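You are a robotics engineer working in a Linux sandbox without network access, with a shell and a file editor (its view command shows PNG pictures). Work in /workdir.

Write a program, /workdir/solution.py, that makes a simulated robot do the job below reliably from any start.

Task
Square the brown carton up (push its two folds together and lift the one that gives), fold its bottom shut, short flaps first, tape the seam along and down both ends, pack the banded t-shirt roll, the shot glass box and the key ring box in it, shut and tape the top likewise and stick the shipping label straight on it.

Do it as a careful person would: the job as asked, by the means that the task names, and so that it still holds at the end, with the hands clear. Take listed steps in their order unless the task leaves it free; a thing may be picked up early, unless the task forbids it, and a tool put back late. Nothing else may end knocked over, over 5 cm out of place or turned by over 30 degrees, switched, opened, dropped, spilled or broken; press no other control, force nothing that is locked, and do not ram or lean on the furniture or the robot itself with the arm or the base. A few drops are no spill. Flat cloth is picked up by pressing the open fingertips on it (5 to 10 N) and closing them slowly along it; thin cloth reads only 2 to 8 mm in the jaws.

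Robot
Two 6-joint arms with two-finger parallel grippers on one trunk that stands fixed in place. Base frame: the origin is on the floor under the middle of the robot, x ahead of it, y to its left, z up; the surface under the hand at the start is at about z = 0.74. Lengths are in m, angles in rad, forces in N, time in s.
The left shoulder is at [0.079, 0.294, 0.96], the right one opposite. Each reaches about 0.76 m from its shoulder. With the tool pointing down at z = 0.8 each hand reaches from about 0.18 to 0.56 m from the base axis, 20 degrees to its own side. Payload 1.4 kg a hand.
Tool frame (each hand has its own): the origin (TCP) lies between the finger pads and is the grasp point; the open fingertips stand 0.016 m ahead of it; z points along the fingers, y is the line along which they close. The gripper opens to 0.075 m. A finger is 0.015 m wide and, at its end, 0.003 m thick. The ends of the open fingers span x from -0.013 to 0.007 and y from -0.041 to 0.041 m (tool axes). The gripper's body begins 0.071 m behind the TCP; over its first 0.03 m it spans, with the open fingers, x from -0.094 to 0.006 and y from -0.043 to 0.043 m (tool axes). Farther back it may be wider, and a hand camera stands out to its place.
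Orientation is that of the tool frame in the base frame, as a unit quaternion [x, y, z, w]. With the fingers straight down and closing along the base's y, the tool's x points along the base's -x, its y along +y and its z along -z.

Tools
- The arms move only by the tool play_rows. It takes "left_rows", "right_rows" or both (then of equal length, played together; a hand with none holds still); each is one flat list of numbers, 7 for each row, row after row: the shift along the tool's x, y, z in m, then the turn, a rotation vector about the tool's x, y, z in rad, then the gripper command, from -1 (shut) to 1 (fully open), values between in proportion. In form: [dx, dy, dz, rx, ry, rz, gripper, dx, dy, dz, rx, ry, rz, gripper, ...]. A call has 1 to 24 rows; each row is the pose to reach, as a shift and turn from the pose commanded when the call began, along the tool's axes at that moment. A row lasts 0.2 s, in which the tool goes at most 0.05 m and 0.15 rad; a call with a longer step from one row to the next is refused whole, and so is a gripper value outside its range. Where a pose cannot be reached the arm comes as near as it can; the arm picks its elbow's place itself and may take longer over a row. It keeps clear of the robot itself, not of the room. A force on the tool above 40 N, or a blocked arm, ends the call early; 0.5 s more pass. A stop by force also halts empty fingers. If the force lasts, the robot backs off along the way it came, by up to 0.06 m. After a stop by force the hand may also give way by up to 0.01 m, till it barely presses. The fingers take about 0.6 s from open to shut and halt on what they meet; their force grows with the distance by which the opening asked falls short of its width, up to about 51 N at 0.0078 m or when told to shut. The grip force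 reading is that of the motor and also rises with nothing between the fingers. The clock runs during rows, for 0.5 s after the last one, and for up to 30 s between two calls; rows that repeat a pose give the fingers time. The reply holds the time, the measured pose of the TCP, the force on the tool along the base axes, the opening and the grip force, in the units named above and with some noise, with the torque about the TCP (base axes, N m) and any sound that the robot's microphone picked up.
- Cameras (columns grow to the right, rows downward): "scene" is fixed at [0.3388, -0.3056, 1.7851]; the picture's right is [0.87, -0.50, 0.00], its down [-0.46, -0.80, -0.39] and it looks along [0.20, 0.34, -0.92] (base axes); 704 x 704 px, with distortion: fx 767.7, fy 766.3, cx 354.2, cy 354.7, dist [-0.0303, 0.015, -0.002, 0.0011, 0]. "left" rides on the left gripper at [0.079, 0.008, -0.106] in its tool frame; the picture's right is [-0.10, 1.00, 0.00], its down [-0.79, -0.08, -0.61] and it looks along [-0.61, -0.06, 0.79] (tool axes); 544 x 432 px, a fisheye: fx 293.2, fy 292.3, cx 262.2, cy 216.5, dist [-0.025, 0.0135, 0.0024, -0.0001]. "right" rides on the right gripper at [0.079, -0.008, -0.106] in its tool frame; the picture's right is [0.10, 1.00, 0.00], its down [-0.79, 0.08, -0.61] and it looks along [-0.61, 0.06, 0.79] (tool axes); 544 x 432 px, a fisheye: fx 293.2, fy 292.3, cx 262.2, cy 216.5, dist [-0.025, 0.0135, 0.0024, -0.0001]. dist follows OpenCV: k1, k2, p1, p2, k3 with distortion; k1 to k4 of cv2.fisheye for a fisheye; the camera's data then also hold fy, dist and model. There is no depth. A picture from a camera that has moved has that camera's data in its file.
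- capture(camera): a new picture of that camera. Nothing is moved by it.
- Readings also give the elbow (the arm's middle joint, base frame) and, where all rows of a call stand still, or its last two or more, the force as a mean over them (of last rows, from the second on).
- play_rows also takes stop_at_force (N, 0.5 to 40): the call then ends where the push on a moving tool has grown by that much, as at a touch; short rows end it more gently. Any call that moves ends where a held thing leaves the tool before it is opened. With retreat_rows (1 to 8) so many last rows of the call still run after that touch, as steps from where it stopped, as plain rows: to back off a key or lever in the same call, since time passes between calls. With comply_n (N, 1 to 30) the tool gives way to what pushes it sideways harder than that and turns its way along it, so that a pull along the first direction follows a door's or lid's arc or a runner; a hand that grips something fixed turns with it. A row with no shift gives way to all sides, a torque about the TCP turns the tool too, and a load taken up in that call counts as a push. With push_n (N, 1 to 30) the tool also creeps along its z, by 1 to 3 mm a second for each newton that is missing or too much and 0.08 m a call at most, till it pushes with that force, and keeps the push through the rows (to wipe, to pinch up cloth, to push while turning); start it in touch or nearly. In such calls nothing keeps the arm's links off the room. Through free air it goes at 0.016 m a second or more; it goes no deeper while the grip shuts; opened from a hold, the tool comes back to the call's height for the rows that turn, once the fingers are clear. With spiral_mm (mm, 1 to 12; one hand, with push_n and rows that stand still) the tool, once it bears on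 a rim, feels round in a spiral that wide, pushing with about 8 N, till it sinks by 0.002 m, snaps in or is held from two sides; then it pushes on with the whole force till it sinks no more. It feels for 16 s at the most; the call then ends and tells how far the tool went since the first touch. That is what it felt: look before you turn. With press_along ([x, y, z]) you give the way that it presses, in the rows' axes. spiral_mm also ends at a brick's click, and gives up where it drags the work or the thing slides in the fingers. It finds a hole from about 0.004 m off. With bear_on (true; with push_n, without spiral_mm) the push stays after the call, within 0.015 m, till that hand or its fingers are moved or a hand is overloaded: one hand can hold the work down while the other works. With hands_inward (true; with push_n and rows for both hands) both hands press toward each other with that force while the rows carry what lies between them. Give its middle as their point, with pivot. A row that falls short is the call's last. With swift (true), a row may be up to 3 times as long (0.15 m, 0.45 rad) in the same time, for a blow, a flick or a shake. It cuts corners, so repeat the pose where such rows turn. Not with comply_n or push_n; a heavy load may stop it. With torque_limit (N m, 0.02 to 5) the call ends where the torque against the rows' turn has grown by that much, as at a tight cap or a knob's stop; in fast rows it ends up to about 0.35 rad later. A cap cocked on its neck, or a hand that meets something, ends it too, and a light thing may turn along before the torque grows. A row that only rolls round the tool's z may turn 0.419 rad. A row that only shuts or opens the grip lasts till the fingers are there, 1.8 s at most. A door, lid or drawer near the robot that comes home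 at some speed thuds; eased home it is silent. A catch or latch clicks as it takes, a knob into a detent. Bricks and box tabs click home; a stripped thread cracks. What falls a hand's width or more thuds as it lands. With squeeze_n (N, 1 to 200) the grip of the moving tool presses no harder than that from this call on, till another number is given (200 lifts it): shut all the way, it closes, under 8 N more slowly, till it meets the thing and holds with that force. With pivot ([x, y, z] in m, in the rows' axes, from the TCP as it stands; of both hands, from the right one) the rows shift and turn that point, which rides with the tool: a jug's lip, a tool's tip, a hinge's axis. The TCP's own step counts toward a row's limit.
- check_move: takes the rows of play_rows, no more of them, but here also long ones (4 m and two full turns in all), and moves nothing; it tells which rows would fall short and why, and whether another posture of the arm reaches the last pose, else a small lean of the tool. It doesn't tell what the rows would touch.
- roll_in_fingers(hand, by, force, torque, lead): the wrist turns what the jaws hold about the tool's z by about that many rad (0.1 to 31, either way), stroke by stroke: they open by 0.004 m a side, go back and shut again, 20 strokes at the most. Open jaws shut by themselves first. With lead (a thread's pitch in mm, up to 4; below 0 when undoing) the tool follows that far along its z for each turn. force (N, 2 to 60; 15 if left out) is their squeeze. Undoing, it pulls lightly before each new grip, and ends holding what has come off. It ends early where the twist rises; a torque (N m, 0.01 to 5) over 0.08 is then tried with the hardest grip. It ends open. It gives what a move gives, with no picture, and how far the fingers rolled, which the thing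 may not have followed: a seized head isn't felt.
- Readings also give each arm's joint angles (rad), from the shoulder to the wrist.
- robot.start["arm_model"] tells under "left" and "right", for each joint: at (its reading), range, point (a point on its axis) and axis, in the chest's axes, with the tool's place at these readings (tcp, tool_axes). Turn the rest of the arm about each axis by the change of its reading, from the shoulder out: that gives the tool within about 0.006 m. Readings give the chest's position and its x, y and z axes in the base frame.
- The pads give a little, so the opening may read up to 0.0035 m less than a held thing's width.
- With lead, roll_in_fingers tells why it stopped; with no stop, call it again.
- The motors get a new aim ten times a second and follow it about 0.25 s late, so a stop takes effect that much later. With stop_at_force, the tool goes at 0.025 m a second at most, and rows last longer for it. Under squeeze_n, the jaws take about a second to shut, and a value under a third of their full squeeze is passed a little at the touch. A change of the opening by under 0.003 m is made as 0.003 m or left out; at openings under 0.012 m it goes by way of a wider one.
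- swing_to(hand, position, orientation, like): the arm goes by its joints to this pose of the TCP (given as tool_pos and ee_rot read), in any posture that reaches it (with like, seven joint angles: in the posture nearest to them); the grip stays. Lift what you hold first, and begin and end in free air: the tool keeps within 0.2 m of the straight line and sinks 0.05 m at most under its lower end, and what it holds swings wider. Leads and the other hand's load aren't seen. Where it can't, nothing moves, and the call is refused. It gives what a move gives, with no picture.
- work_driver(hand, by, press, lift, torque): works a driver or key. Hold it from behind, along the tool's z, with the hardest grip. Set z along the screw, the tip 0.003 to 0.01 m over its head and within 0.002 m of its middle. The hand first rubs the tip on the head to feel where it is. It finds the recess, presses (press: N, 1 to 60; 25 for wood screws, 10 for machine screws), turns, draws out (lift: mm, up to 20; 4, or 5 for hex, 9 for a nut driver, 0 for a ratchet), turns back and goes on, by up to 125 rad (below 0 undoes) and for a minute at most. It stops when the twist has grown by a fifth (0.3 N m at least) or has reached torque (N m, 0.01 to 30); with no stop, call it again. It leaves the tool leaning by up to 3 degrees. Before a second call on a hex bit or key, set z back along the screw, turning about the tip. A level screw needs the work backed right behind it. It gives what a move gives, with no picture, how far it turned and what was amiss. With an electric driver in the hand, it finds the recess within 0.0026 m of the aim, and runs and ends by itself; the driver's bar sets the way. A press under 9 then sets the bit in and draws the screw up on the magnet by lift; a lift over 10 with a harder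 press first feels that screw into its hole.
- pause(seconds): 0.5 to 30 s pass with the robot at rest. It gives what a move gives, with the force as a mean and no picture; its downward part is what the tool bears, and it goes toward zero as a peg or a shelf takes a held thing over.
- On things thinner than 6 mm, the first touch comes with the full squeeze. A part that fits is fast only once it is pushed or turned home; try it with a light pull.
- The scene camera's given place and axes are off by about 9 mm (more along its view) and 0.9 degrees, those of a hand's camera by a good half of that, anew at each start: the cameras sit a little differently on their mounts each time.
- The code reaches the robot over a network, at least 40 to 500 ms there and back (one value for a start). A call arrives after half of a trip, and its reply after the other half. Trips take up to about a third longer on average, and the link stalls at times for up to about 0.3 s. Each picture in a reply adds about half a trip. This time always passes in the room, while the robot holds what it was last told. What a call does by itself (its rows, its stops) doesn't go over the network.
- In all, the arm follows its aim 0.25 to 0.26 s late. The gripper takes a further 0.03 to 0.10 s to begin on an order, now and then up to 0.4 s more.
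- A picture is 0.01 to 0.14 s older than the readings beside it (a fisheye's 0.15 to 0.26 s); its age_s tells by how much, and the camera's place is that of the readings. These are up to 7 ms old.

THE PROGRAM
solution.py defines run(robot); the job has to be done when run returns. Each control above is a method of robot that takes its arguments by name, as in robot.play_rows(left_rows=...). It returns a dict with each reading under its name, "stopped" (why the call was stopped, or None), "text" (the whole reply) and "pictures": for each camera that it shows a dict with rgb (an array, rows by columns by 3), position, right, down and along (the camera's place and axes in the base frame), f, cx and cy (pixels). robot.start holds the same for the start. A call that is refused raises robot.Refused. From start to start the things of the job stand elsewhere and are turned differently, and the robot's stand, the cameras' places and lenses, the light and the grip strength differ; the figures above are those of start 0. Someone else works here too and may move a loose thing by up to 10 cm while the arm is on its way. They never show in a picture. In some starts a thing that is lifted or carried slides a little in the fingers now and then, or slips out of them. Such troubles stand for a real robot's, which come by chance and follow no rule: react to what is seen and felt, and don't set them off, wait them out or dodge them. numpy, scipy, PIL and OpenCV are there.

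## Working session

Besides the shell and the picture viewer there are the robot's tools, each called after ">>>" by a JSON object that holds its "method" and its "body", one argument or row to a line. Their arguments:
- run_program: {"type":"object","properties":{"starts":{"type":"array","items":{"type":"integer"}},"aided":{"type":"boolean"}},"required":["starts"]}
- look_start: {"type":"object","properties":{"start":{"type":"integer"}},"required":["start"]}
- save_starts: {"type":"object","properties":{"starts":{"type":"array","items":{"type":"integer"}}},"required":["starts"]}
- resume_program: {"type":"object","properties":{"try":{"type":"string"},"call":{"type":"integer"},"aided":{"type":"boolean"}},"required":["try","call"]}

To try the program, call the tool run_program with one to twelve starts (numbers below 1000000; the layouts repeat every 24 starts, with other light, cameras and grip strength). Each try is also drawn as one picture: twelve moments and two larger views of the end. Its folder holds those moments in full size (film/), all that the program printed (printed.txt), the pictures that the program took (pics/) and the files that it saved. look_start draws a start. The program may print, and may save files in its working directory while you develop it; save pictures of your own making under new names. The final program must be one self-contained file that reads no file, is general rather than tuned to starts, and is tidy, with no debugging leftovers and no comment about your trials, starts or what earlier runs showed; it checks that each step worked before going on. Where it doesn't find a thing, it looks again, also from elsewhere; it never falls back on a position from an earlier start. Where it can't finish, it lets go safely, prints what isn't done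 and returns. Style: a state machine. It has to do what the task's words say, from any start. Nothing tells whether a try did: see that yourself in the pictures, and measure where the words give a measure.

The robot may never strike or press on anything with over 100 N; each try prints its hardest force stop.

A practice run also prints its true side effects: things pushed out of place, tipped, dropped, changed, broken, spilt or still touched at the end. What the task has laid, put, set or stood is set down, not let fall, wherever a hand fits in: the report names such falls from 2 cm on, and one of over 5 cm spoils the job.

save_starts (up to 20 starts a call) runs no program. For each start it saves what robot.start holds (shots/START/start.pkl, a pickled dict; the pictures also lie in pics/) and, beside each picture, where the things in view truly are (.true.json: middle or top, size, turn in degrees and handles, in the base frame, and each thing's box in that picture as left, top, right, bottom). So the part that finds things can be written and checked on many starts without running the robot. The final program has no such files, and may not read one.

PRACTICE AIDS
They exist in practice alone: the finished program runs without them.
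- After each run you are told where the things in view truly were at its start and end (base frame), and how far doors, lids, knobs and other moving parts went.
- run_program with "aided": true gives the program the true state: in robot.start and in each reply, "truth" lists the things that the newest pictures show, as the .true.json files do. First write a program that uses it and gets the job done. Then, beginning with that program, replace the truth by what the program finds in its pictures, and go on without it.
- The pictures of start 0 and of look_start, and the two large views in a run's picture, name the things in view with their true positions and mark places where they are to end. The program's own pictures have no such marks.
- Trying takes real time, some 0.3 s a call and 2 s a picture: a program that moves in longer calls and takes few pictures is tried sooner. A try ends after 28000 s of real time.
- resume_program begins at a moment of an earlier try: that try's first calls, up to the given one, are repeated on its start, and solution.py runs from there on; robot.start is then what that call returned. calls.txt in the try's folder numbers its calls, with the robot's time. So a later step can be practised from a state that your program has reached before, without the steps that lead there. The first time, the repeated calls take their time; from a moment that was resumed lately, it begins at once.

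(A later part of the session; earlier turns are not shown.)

```bash
cd /workdir && ls && wc -l src/*
```

```text
__pycache__
dev
pics
runs
shots
solution.py
src
start0
tmp
x
   139 src/1_geometry.py
   370 src/2_arms.py
    94 src/3_things.py
    74 src/4_camera.py
   201 src/5_eyes.py
   207 src/5_eyes_carton.py
   128 src/6_calibration.py
   196 src/7_bench.py
   867 src/8_job.py
  2276 total
```

```bash
cd /workdir && sed -n 1,520p src/8_job.py
```

```text
# ---------------------------------------------------------------------------------------------------- poses for steps

# Joint angles at which a hand's camera sees the table from many sides.
CALIBRATION_POSTURES = np.array([(-0.1, -0.8, 2.3, 0.7, 1.4, -1.3), (1.2, 0.6, 1.6, 1.0, 2.2, -1.2), (1.1, 0.6, 1.8, 0.7, 2.7, -0.7),
                                 (0.7, 0.4, 1.3, 1.0, 2.0, 1.0), (0.6, 0.6, 1.5, 0.8, 1.2, 1.4), (0.1, 0.0, 2.7, -0.6, 0.7, 1.1),
                                 (0.0, 0.5, 1.8, 1.2, 0.8, 1.5), (-0.5, 0.8, 1.4, 1.3, 0.8, 0.5)])
LATCH_SPOT, TAPE_SPOT, PACK_SPOT = (0.37, 0.06, 73), (0.425, 0.008, 26.5), (0.35, 0.025, 2)
FLATS = [lying(*spot, FLAT_SHEAR) for spot in grid(np.arange(0.42, 0.471, 0.01), np.arange(-0.04, 0.121, 0.02), range(60, 86, 5))]
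CARTON_AREA = [box(level(x, y, TABLE, yaw), [-0.11, -0.08, 0], [0.11, 0.08, 0.25]) for x, y, yaw in (LATCH_SPOT, TAPE_SPOT, PACK_SPOT)]
SPADE_JAWS, HOLD_JAWS = 0.05, 0.07

# The way (x, y, z, yaw) of the axis that the carton swings about: up till it hangs, then down as it rolls off its far edge.
SWING_WAY = ((0.43, 0.01, 0.87, 20), (0.42, 0.02, 0.90, 12), (0.39, 0.022, 0.915, 4), (0.385, 0.025, 0.885, 0), (0.355, 0.025, 0.865, 0),
             (0.33, 0.025, 0.828, 0))


def top_grip(height, lean=0, flip=0, tilt=0, along=0.0):
    """The grip on a good from above, across its width, in the good's frame."""
    return pose([along, 0, height], rot(UP, flip) @ rot(X, tilt) @ rot(Y, lean) @ DOWN)


def packing_grip(good, flip):
    return top_grip(good.grip_height, 7, flip) @ pose([0.008, 0, 0])


def carry_grip(lean):
    """The grip on the gun's handle that reaches it wherever it lies, in the gun's frame."""
    return pose([0.03, 0, -0.004], axes_zx([sin(lean), 0, -cos(lean)], -X))


def crease_frame(carton):
    """The frame on the table under the crease that the right wall turns about: x to the far end, y to the left fold."""
    crease = apply(carton.frame, [-HALF_LONG + HALF_WIDE * sin(carton.shear), 0, 0])
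    return level(crease[0], crease[1], TABLE, yaw_of(carton.frame) - 90)


def pin_pose(C, x, z, lean=22):
    """The shut left fingers at the near edge of the lowest flap."""
    return C @ tip([x, 0.11, z], axes_zx([sin(lean), 0, -cos(lean)], Y))


def spade_pose(C, angle, radius=None, along=-0.07):
    """The right hand's lower finger under the right wall, when that has risen by the angle."""
    radius = radius or max(0.136 - 0.0004 * angle, 0.128)
    place = [along, -radius * cos(angle) - 0.002 * sin(angle), 0.001 + radius * sin(angle)]
    axes = rot(UP, max(-15 - yaw_of(C), 0) * cos(angle / 2) ** 2) @ axes_zx([0, 1.4, -1], -X)
    return C @ tip(place, axes, FINGERTIP - np.sign(axes[2, 1]) * SPADE_JAWS / 2 * Y)


def pinch_pose(flap, along, lean, flip, depth=0.062, askew=0):
    """The pinch on a flap's free edge."""
    return flap @ pose([along, 0, depth], rot(X, askew) @ axes_zy([sin(lean), 0, -cos(lean)], flip * Y))


def on_flap(carton, k, angle, along, radius=0.058, off=0.004):
    """The place just outside a flap that is folded in by the angle."""
    return apply(carton.flap(k, angle), [along, -off, radius])


def flap_push(carton, k, angle, force):
    """A push that folds a flap, kept steep so that it does not shove the carton away."""
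    return force * (0.6 * cos(angle) * carton.hinge(k)[:3, 1] - UP)


def hold_pose(S, place, across, pitch):
    """The open right fingers astride the seam, in the frame S of the carton's top."""
    axes = axes_zx([cos(across) * cos(pitch), sin(across) * cos(pitch), -sin(pitch)], -heading(across))
    return S @ tip(place, axes, FINGERTIP + 0.007 * X)


def label_spot(carton):
    """The frame in which the label is to lie: along the carton's top, a little beside the seam."""
    return raised(carton.frame, HALF_HIGH) @ pose([0, 0.022, 0])


def wiper_pose(S, s, y, z=0.0):
    return S @ tip([s, y, z], axes_zx([-0.1, -0.7, -1], Y))


def nip_pose(L, place, pitch, askew, flip, jaws=0.0):
    """The tip of the lower finger at a place in a label's frame, with the jaws one above the other."""
    return L @ tip(place, rot(Y, pitch) @ axes_zy(heading(askew), flip * UP), FINGERTIP - flip * jaws / 2 * Y)


# ------------------------------------------------------------------------------------------------------------ taping

class Stroke:
    """One stroke of the tape gun, whose roller finds the carton's top, walls and edges by feel.

    The roller's places are given in the frame S of the carton's top: s along the seam, z above the top, y beside the seam."""

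    WAY_IN = ((-0.03, 0.045, 85, 0.11), (-0.075, 0.035, 94, 0.052), (-0.125, 0.027, 94, 0.025, 5), (-0.141, 0, 94, 0.012, 5))
    ROUND_EDGE = ((0, -0.007), (0, -0.002), (0, 0.001), (0, 0.004), (0, 0.007), (0.001, 0.009), (0.002, 0.011), (0.004, 0.012),
                  (0.006, 0.014), (0.009, 0.015), (0.012, 0.016), (0.013, 0.017), (0.013, 0.017))

    def __init__(self, arm, eyes, S):
        self.arm, self.eyes, self.S, self.along = arm, eyes, S, S[:3, 0]
        self.grip, self.seen_grip = raised(arm.held.grip, 0.004), None
        self.sounds, self.top, self.near_wall = arm.rig.sounds, 0.0, None

    def pose(self, s, z, slope, y=0.0, lean=0):
        """The hand's pose with the gun's handle raised by the slope and leaning to +y."""
        x_axis, y_axis = -X * cos(slope) - UP * sin(slope), -X * sin(slope) + UP * cos(slope)
        axes = rot(X, -lean) @ np.column_stack([x_axis, y_axis, np.cross(x_axis, y_axis)])
        return self.S @ tip([s, y, self.top + z], axes, ROLLER) @ self.grip

    def move(self, places, push=None, **pace):
        self.arm.move([self.pose(*place) for place in places], push, **pace)

    def roller(self):
        s, _, z = apply(inv(self.S) @ self.arm.at @ inv(self.grip), ROLLER)
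        return s, z - self.top

    def check_grip(self):
        """Allows for what the gun has slid in the fingers. Part of what the first look shows is the camera's own error."""
        seen = gun_grip(self.eyes.hand(self.arm), self.arm.at)
        if self.seen_grip is None:
            slid = np.linalg.norm(apply(self.grip @ inv(seen), ROLLER) - ROLLER)
            self.grip = blend(self.grip, seen, 1 - 0.007 / max(slid, 0.0155))
        else:
            self.grip = self.grip @ inv(self.seen_grip) @ seen
        self.seen_grip = seen

    def expect(self, rips, on_top=False):
        """Makes sure that tape has been heard to come off the roll, and has not snapped."""
        note("roller", 1000 * np.array(self.roller()), self.sounds.count("rip"))
        if on_top and abs(self.roller()[1] - ROLLER_RADIUS) > 0.014:
            raise Trouble("the roller does not run on the carton")
        if "snap" in self.sounds or self.sounds.count("rip") < rips:
            raise Trouble("the tape does not take hold")

    def up_near_end(self):
        self.check_grip()
        self.move([self.WAY_IN[1], (-0.075, 0.006, 94, 0.052)], [ORIGIN, -4 * UP], step=0.006, hold=2)
        self.top = self.roller()[1] - ROLLER_RADIUS
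        note("top", self.top)
        # The hanging gun strains the wrist. So the way down ends with a small rise and the push with a lean, which let friction bear a part.
        beside_wall = [(-0.141, z, 94, -0.004, 5) for z in (-0.044, -0.044, -0.04, -0.036)]
        self.move([*self.WAY_IN[1:], *beside_wall], ORIGIN, step=0.02)
        self.check_grip()
        self.sounds.clear()
        push = 4 * self.along
        self.move([(-0.11, -0.036, 94, -0.004, 5)] * 5, [push] * 3 + [push + lean * self.S[:3, 1] for lean in (0.6, 1.2)], step=0.006, hold=1)
        check("wall", self.S)
        self.expect(0)
        wall = self.near_wall = self.roller()[0]
        for higher in (0, 0.006):
            edge = [(wall + s, z + higher, 94, 0, 5) for s, z in self.ROUND_EDGE]
            self.move([*edge, (wall + 0.021, ROLLER_RADIUS, 95, 0, 4)], [push + 0.5 * UP, *[2.5 * self.along] * (len(edge) - 1), -5.5 * UP], step=0.006)
            note("  edge", 1000 * (self.roller() - np.array([wall, 0])))
            if self.roller()[1] > 0.005:
                break
        else:
            raise Trouble("the roller does not get over the edge")
        self.move([(wall + 0.055, ROLLER_RADIUS, 98)], step=0.008)
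        check("top", self.S)
        self.expect(3, on_top=True)

    def along_seam(self):
        self.check_grip()
        self.move([(0.0, ROLLER_RADIUS, 90), (0.06, ROLLER_RADIUS + 0.005, 50)], step=0.01, turn=3.5)
        check("mid", self.S)
        self.expect(6, on_top=True)

    def down_far_end(self):
        self.check_grip()
        self.move([(self.near_wall + 0.195, ROLLER_RADIUS + 0.007, 42)], step=0.01, turn=3.5)
        z = self.roller()[1]
        for s in self.near_wall + np.arange(0.2, 0.28, 0.005):
            self.move([(s, z, 42)])
            if self.roller()[1] < z - 0.005:
                break
        note("far edge", s - self.near_wall)
        self.move([(self.roller()[0], z - 0.025, 42)], -5 * self.along, step=0.005)
        wall, laid = self.roller()[0], self.sounds.count("rip")
        self.move([(wall, z - 0.012, 42)], step=0.005)
        self.move([(wall, z - 0.03, 42), (wall, z - 0.054, 42)], -5 * self.along - 1.5 * UP, step=0.006)
        check("down", self.S)
        self.expect(laid + 1)
        z = self.roller()[1]
        self.move([(wall + 0.01, z, 45), (wall + 0.045, z + 0.01, 55), (wall + 0.035, 0.05, 60)], ORIGIN, step=0.012)
        note("sounds", Counter(self.sounds))

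    def withdraw(self):
        """After a setback: takes the gun off the wall or top that it is at, and up above the carton."""
        s, z = self.roller()
        if self.arm.opening < HANDLE_WIDTH / 2:
            return
        if s < -0.09:
            self.move([(-0.141, min(z, 0), 94, 0.012, 5), *self.WAY_IN[::-1]], ORIGIN, step=0.02)
        else:
            off = moved(self.arm.at, max(0.15 - s, 0) * (z < 0 < s - 0.09) * self.along)
            self.arm.move([off, raised(off, 0.05 - z)], ORIGIN, step=0.015)


# --------------------------------------------------------------------------------------------------------------- job

class Job(Bench):
    """The state machine. Each state looks at how things stand, does one step, checks it and names the next state."""

    TRIES = 4
    STEPS = ("square the carton up", "fold and tape the bottom", "pack the goods", "fold and tape the top",
             "put the tape gun back", "stick the label on")
    AFTER_SETBACK = {"prise": "place_flat", "square_up": "place_flat", "stand_up": "place_flat", "fold_short": "open_long", "latch": "open_long",
                     "open_long": "close", "shut_long": "close", "tape": "close"}

    def __init__(self, robot):
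        super().__init__(robot)
        self.state, self.steps_done, self.setbacks = "calibrate", 0, Counter()
        self.gun_home = self.gun_stand = self.opening_area = None
        self.to_park, self.to_pack = list(GOODS), list(GOODS)

    @property
    def task(self):
        return self.state, self.steps_done, len(self.to_park), len(self.to_pack)

    def run(self):
        while self.state:
            try:
                self.step()
            except Trouble as trouble:
                print(f"{self.state}: {trouble}")
                self.let_go()
                self.setbacks[self.task] += 1
                if self.setbacks[self.task] >= self.TRIES:
                    print("Not done: " + "; ".join(self.STEPS[self.steps_done:]))
                    return
                self.state = self.AFTER_SETBACK.get(self.state, self.state)

    def step(self):
        if self.left.held or self.right.held:
            raise Trouble("a hand is not free")
        self.state = getattr(self, self.state)()

    def calibrate(self):
        """Works out how far the arms and cameras are off, from how the hands' cameras see the things on the table."""
        for arm in self.arms:
            self.swing_out(arm)
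        scene, hand_views = self.eyes.scene(), []
        places = {name: T for name in LOOKS if (T := find_thing(scene, name)) is not None}
        if flat := find_flat(scene):
            places[CARTON] = level(*flat.frame[:3, 3], yaw_of(flat.frame))
        for arm in self.arms:
            for T in Links(arm.side).forward(CALIBRATION_POSTURES)[0]:
                self.travel(arm, T, 0.0, 0.015)
                arm.move(T, hold=1)
                view = self.eyes.hand(arm)
                hand_views.append((arm.side, arm.read, view))
            self.swing_out(arm)
        marks, after = landmarks(scene, places), self.eyes.scene()
        unmoved = [(middle, look) for middle, look in marks if look.likeness(after, look.points + middle * [1, 1, 0]) > 0.85]
        if len(unmoved) < max(len(marks) - 2, 5):
            raise Trouble("the things have moved meanwhile")
        self.eyes.calibration = calibrated(scene, unmoved, hand_views)
        for arm in self.arms:
            arm.adopt(self.eyes.calibration.links[arm.side])
        return "survey"

    def survey(self):
        """Finds all things, maps the clutter, and picks the places for opening the carton and for the tape gun."""
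        for arm in self.arms:
            self.swing_out(arm)
        table, view = WHOLE_TABLE, self.eyes.scene()
        carton, places = find_flat(view) or self.search(CARTON, find_flat, table[np.abs(table[:, 1] - 0.05) < 0.2]), {}
        for name in LOOKS:
            places[name] = find_thing(view, name)
            if places[name] is None:
                side = 1 if name == GUN or (name in GOODS and GOODS[name].hand == "left") else -1
                places[name] = self.search(name, lambda other: find_thing(other, name), table[side * table[:, 1] > 0])
        self.carton, self.places, self.gun_home = carton, places, places[GUN]
        corners = ((self.left, 0.55, 0.44), (self.left, 0.3, 0.36), (self.right, 0.3, -0.36))
        self.clutter = clutter_map([view, *(self.peer(arm, np.array([x, y, TABLE])) for arm, x, y in corners)], self.room().boxes)
        grips = [[TAPE_GRIP], [carry_grip(lean) for lean in (15, 25, 35)]]
        spots = grid(np.arange(0.34, 0.59, 0.015), np.arange(0.15, 0.37, 0.015), np.arange(50, 101, 10))
        self.gun_stand = self.free_spot(GUN, spots, level(0.47, 0.26, GUN_HEIGHT, 70), self.left, grips, Room(CARTON_AREA, self.clutter))
        flat = max(FLATS, key=lambda flat: self.opening_room(flat, self.room(CARTON, *GOODS)))
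        self.opening_area = [flat.boxes()[0], box(crease_frame(flat), [-0.09, -0.27, 0], [0.05, 0, 0.02])]
        return "park"

    def park(self):
        """Moves the next good out of the area that the carton and the gun need."""
        if not self.to_park:
            return "place_flat"
        name = self.to_park[0]
        good = GOODS[name]
        arm, tool, packing = getattr(self, good.hand), hand_balls(jaws_for(name)), [packing_grip(good, flip) for flip in (0, 180)]
        room = Room(self.room(name).boxes + CARTON_AREA + self.opening_area + thing_boxes(GUN, self.gun_stand), self.clutter)

        def grip_for(place):
            def poses(*option):
                return [backed(place @ top_grip(good.grip_height, *option), back) for back in (0, 0.065)]

            options = itertools.product(range(-50, 51, 10), (0, 180), (0, -10, 10, -18, 18), (0, -0.022, 0.022))
            return top_grip(good.grip_height, *choose(arm, poses, options, self.room(name), tool,
                                                      lambda lean, flip, tilt, along: 0.004 * abs(lean) + 0.012 * abs(tilt) + 4 * abs(along)))

        place = self.find(name)
        packable = max(ease(arm, [place @ grip, raised(place @ grip, 0.07)], room, tool) for grip in packing) > 0.15
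        if not packable or room.distances(box_points(thing_boxes(name, place)[0], 4)).min() < 0.025:
            grip = self.pick_up(name, arm, grip_for)
            spots = grid(np.arange(0.24, 0.62, 0.02), arm.side * np.arange(0.18, 0.6, 0.02), np.arange(-180, 180, 15))
            liked = level(0.27, arm.side * 0.32, TABLE, 0 if grip[0, 0] < 0 else 180)
            self.set_down(arm, self.free_spot(name, spots, liked, arm, [[grip], packing], room))
        self.to_park.pop(0)
        return "park"

    def opening_room(self, flat, room):
        """How much room the hands and the walls have if the flat carton is opened where it is (1 for a comfortable amount)."""
        C = crease_frame(flat)
        pins = [pin_pose(C, -0.139, 0.025, 33), pin_pose(C, -0.12, -0.012)]
        spades = [spade_pose(C, 0, 0.172), spade_pose(C, 5, 0.18), spade_pose(C, 5, 0.175, -0.03), spade_pose(C, 140, along=-0.03)]
        hand = room.clearances(self.right, self.right.solve(spades)[0], hand_balls(SPADE_JAWS))[:, 1 + len(STAND):].min()
        walls = np.vstack([box_points(flat.boxes()[0], 8), apply(C, grid(np.linspace(-0.125, 0.125, 8), [0.26], [0.05]))])
        return min(self.left.reach(pins).min() / 0.2, self.right.reach(spades).min() / 0.2, hand / 0.02 + 0.5, room.distances(walls).min() / 0.025)

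    def slide_flat(self, goal):
        """One stroke of two pressing fingertips that takes the flat carton toward a goal, by 50 degrees at most."""
        yaw = yaw_of(self.carton.frame)
        turn = wrapped(yaw_of(goal) - yaw)
        stroke = turn / np.ceil(max(abs(turn), 1) / 50)
        start, end = level(*self.carton.frame[:2, 3], TABLE, yaw), level(*goal[:2, 3], TABLE, yaw + stroke)
        room, outline = self.room(CARTON), grid(np.linspace(-0.18, 0.18, 9), np.linspace(-0.125, 0.125, 7), [0.005])

        def way_by(dx, dy, late):
            middle = level(*(start[:2, 3] + end[:2, 3]) / 2 + [dx, dy], TABLE, yaw + late * stroke)
            last = end if stroke == turn else moved(end, [dx, dy, 0])
            return [blend(A, B, t) for A, B in ((start, middle), (middle, last)) for t in (0.34, 0.67, 1)]

        def cost(option):
            points = np.array([apply(T, outline) for T in way_by(*option)])
            clear = np.minimum(room.distances(points).min((1, 2)), points[..., 0].min(1) - 0.165)
            return np.hypot(*option[:2]) + 0.02 * abs(option[2] - 0.5) + 5 * np.maximum(0.012 - clear, 0).sum()

        way = way_by(*min(itertools.product((0, -0.02, 0.02, 0.04), np.arange(-0.06, 0.061, 0.02), (0.5, 0.1, 0.9)), key=cost))

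        def finger_way(arm):
            def poses(lean, swing):
                outward = arm.side * heading(90 - yaw - stroke / 2 + swing)
                spot = outward / np.abs(outward[:2] / [0.15, 0.1]).max()
                return [tip(apply(T, spot), axes_zx([sin(lean), -0.25 * arm.side, -cos(lean)], -X)) for T in (start, *way)]

            options = grid(range(-10, 41, 5), range(-30, 31, 10))
            return poses(*choose(arm, poses, options, room, hand_balls(0), lambda lean, swing: 0.004 * (abs(lean) + abs(swing))))

        fingers = {arm: finger_way(arm) for arm in self.arms}
        for arm, poses in fingers.items():
            self.travel(arm, raised(poses[0], 0.045), 0.0)
        self.rig.go({arm: [raised(poses[0], 0.006)] * 2 for arm, poses in fingers.items()}, step=0.008, hold=1,
                    push=dict.fromkeys(self.arms, [ORIGIN, -5 * UP]))
        fingers = {arm: np.array([moved(T, (arm.at - poses[0])[:3, 3]) for T in poses]) for arm, poses in fingers.items()}
        self.rig.go({arm: poses[1:] for arm, poses in fingers.items()}, step=0.012, hold=1,
                    push={arm: 2 * unit(np.diff(poses[:, :3, 3], axis=0) + 1e-6) - 5 * UP for arm, poses in fingers.items()})
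        for _ in range(2):
            lags = {arm: (poses[-1] - arm.at)[:3, 3] * [1, 1, 0] for arm, poses in fingers.items()}
            note("lags", [(1000 * lag).round() for lag in lags.values()])
            self.rig.go({arm: moved(arm.goal, np.clip(lag, -0.012, 0.012)) for arm, lag in lags.items()}, step=0.006)
        self.rig.go({arm: [arm.at, raised(arm.at, 0.045)] for arm in self.arms}, step=0.02, push=dict.fromkeys(self.arms, ORIGIN))
        self.carton = lying(*way[-1][:2, 3], yaw_of(way[-1]), FLAT_SHEAR)

    def place_flat(self):
        """Slides the flat carton to where it can be opened, with its bottom end toward the robot."""
        for _ in range(8):
            carton = self.find_carton()
            if carton.standing:
                return "fetch_gun"
            if carton.shear < 78:
                return "square_up" if carton.shear > 15 else "stand_up"
            now, *rooms = np.minimum([self.opening_room(flat, self.room(CARTON)) for flat in (carton, *FLATS)], 1.3)
            note("opening room", now, max(rooms))
            if now > min(max(rooms) - 0.35, 0.8) and 53 < yaw_of(carton.frame) < 92:
                return "prise"
            self.slide_flat(FLATS[np.argmax([room - np.dot(apart(flat.frame, carton.frame), (1, 0.003)) for flat, room in zip(FLATS, rooms)])].frame)
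        raise Trouble("the flat carton does not follow the fingers")

    def prise(self):
        """Pins the lowest flap by the ledge that juts out, then pushes the right fold toward the left one and lifts it."""
        left, right, C = self.left, self.right, crease_frame(self.carton)
        feel = {left: pin_pose(C, -0.139, 0), right: spade_pose(C, 0, 0.172)}
        for arm, jaws in zip(self.arms, (0.0, SPADE_JAWS)):
            self.travel(arm, raised(feel[arm], 0.025), jaws, 0.015)
        self.rig.go({arm: raised(T, -0.007) for arm, T in feel.items()}, step=0.003, hold=1)
        floor = {arm: arm.at[2, 3] - T[2, 3] for arm, T in feel.items()}
        hover = {left: raised(feel[left], floor[left] + 0.004), right: raised(feel[right], floor[right] + 0.002)}
        self.rig.go(hover, step=0.005)
        for arm, T in hover.items():
            arm.settle(T, 2)
        left.move(moved(left.goal, 0.018 * C[:3, 0]), step=0.003)
        note("slid", left.at[2, 3] - feel[left][2, 3] - floor[left])
        ledge = moved(left.goal, 0.003 * C[:3, 0] - 0.005 * UP)
        left.move([ledge, ledge], [ORIGIN, 3 * C[:3, 0] - 12 * UP], step=0.003, hold=1)
        note("ledge", left.at[2, 3] - feel[left][2, 3] - floor[left], list(floor.values()), apply(inv(C) @ left.at, FINGERTIP))
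        if left.at[2, 3] - feel[left][2, 3] - floor[left] > 0.0048:
            raise Trouble("the fingers have missed the ledge")

        def spade(angle):
            return raised(spade_pose(C, angle), (floor[right] + 0.001) * cos(angle))

        right.move(spade(0), step=0.004)
        right.move([spade(a) for a in range(2, 25, 2)])
        note("lag", right.at[:3, 3] - right.goal[:3, 3])
        if right.goal[2, 3] - right.at[2, 3] < 0.007:
            raise Trouble("the fold rises without the walls opening")
        right.move([spade(a) for a in range(26, 47, 2)], hold=2)
        check("up")
        right.move([spade(a) for a in range(40, 4, -5)] + [spade_pose(C, 5, 0.18)], step=0.02)
        self.unpin()
        self.carton = lying(*apply(C, [0.005, HALF_LONG - HALF_WIDE * sin(77), 0])[:2], yaw_of(C) + 90, 77.0)
        check("prised")
        return "square_up"

    def unpin(self):
        self.left.move([self.left.at, raised(backed(self.left.at, 0.03), 0.005)], ORIGIN, step=0.01)

    def square_up(self):
        """Pins the lowest flap further in and takes the walls well past square, from where they spring back to it."""
        left, right, C = self.left, self.right, crease_frame(self.carton)
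        risen = np.clip(82 - self.carton.shear, 3, 50)

        def spade(angle, radius=None):
            return spade_pose(C, angle, radius, -0.03)

        self.travel(left, pin_pose(C, -0.139, 0.025, 33), 0.0, 0.015)
        self.travel(right, spade(risen, 0.177), SPADE_JAWS, 0.015)
        pin = pin_pose(C, -0.111, 0, 33)
        left.move([pin_pose(C, -0.135, 0.013, 33), raised(pin, 0.013), pin, pin], [ORIGIN] * 3 + [-15 * UP], step=0.005, hold=1)
        note("pin", left.at[2, 3] - pin[2, 3])
        right.move(spade(risen), step=0.01)
        right.move([spade(a) for a in np.linspace(risen, 140, 30)], hold=4)
        check("over")
        right.move([spade(a) for a in range(135, 54, -10)] + [spade(45, 0.16)])
        self.unpin()
        self.carton = lying(*apply(C, [0, HALF_LONG, 0])[:2], yaw_of(C) + 90, 4.0)
        if abs(self.find_carton().shear) > 15:
            raise Trouble("the carton has not stayed square")
        return "stand_up"

    def stand_up(self):
        """Takes the tube by its upper bottom flap and stands it up, bottom upward."""
        right, carton = self.right, self.carton
        goal = carton.at(level(*LATCH_SPOT[:2], TABLE + 0.125, LATCH_SPOT[2]))

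        def way(along, lean, flip, askew):
            poses = []
            for t, lift in ((0, 0), (0, 0.06), (0.25, 0.075), (0.5, 0.075), (0.75, 0.06), (1, 0.03), (1, 0)):
                flap = carton.at(raised(blend(carton.frame, goal.frame, t), lift)).flap(3, 0)
                poses.append(pinch_pose(flap, along, lean, flip, 0.054, askew + t * (5 - askew)))
            return [backed(poses[0], 0.055), *poses, backed(poses[-1], 0.05)]

        options = itertools.product(np.arange(-0.025, 0.051, 0.0125), range(20, 51, 5), (1, -1), (10, 14, 18, 22))
        best = choose(right, way, options, self.room(CARTON), hand_balls(0.02),
                      lambda along, lean, flip, askew: 2 * abs(along) + 0.002 * lean + 0.012 * askew)
        note("stand", best)
        before, grip, *lifted, down, after = way(*best)
        self.rest(self.left)
        self.travel(right, before, 0.06, 0.015)
        right.move(grip, step=0.015)
        if right.grip(0) < 0.0012:
            raise Trouble("the flap is not in the jaws")
        right.move(lifted, step=0.025, turn=5)
        right.move(down, step=0.01, hold=1)
        right.grip(0.04)
        right.move(after)
        self.carton = goal
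        if not self.find_carton().standing:
            raise Trouble("the carton does not stand")
        self.steps_done = 1
        return "fetch_gun"

    def move_gun(self, goal):
        """Carries the gun to a place, with a change of grip on the way if no one grip suits both ends."""
        left, room, grips = self.left, self.room(GUN), [carry_grip(lean) for lean in range(0, 61, 5)]

        def eases(place):
            poses = [[T, backed(T, 0.065), raised(T, 0.06)] for T in place @ grips]
            return np.minimum(ease(left, poses, room, hand_balls(0.03)), 0.35) - 0.002 * np.arange(len(grips))

        for _ in range(4):
            place, stop = self.find(GUN), goal
            if near(place, goal, 0.02, 8):
                return
            here, there = eases(place), eases(goal)
            if np.minimum(here, there).max() < min(0.2, here.max() - 0.05, there.max() - 0.05):
                spots = grid(np.arange(0.42, 0.6, 0.015), np.arange(0.2, 0.37, 0.015), np.arange(0, 71, 10))
                stop = self.free_spot(GUN, spots, blend(place, goal, 0.5), left, [[grips[np.argmax(end)]] for end in (here, there)], room)
            self.pick_up(GUN, left, lambda T: grips[np.argmax(np.minimum(eases(T), eases(stop)))])
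            self.set_down(left, stop)
        raise Trouble("the tape gun does not get to its place")

    def fetch_gun(self):
        """Lays the tape gun where the left hand can take it the way that taping needs."""
        self.move_gun(self.gun_stand)
        return "close"

    def close(self):
        """Looks how far the flaps at the upper end are folded."""
        short = min(self.find_carton().flaps[k] for k in SHORT_FLAPS)
        return "fold_short" if short < 40 else "latch" if short < 75 else "shut_long"

    def open_long(self):
        """After a setback: bends the long flaps back out if they lean into the short flaps' way."""
        flaps = self.find_carton().flaps
        for k in LONG_FLAPS:
            if flaps[k] > 4 and min(flaps[i] for i in SHORT_FLAPS) < 75:
                self.fold(max(self.arms, key=lambda arm: len(self.pinches(arm, k, LATCH_SPOT))), k, LATCH_SPOT, -20 - 0.4 * flaps[k])
        return "close"

    def at_spot(self, spot, distance=0.016, angle=4.5):
        return near(self.carton.frame, level(spot[0], spot[1], self.carton.frame[2, 3], spot[2]), distance, angle)

    def slid_to(self, spot):
        return self.carton if self.at_spot(spot) else self.carton.at(level(spot[0], spot[1], self.carton.frame[2, 3], spot[2]))

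    def pinches(self, arm, k, spot, angle=None):
        """The pinches (along, lean, flip) on a flap that a hand can reach: now, with the carton at a spot, and bent to the angle.
        A long flap that is to be bent inward is taken by its end."""
        if k in LONG_FLAPS and (angle or 0) > 0:
            options = grid([-0.093], range(54, 71, 4), [1])
        else:
            options = grid(np.linspace(-1, 1, 5) * (0.08 if k in LONG_FLAPS else 0.03), range(-50, 51, 10), (1, -1))
        there = self.slid_to(spot)
```

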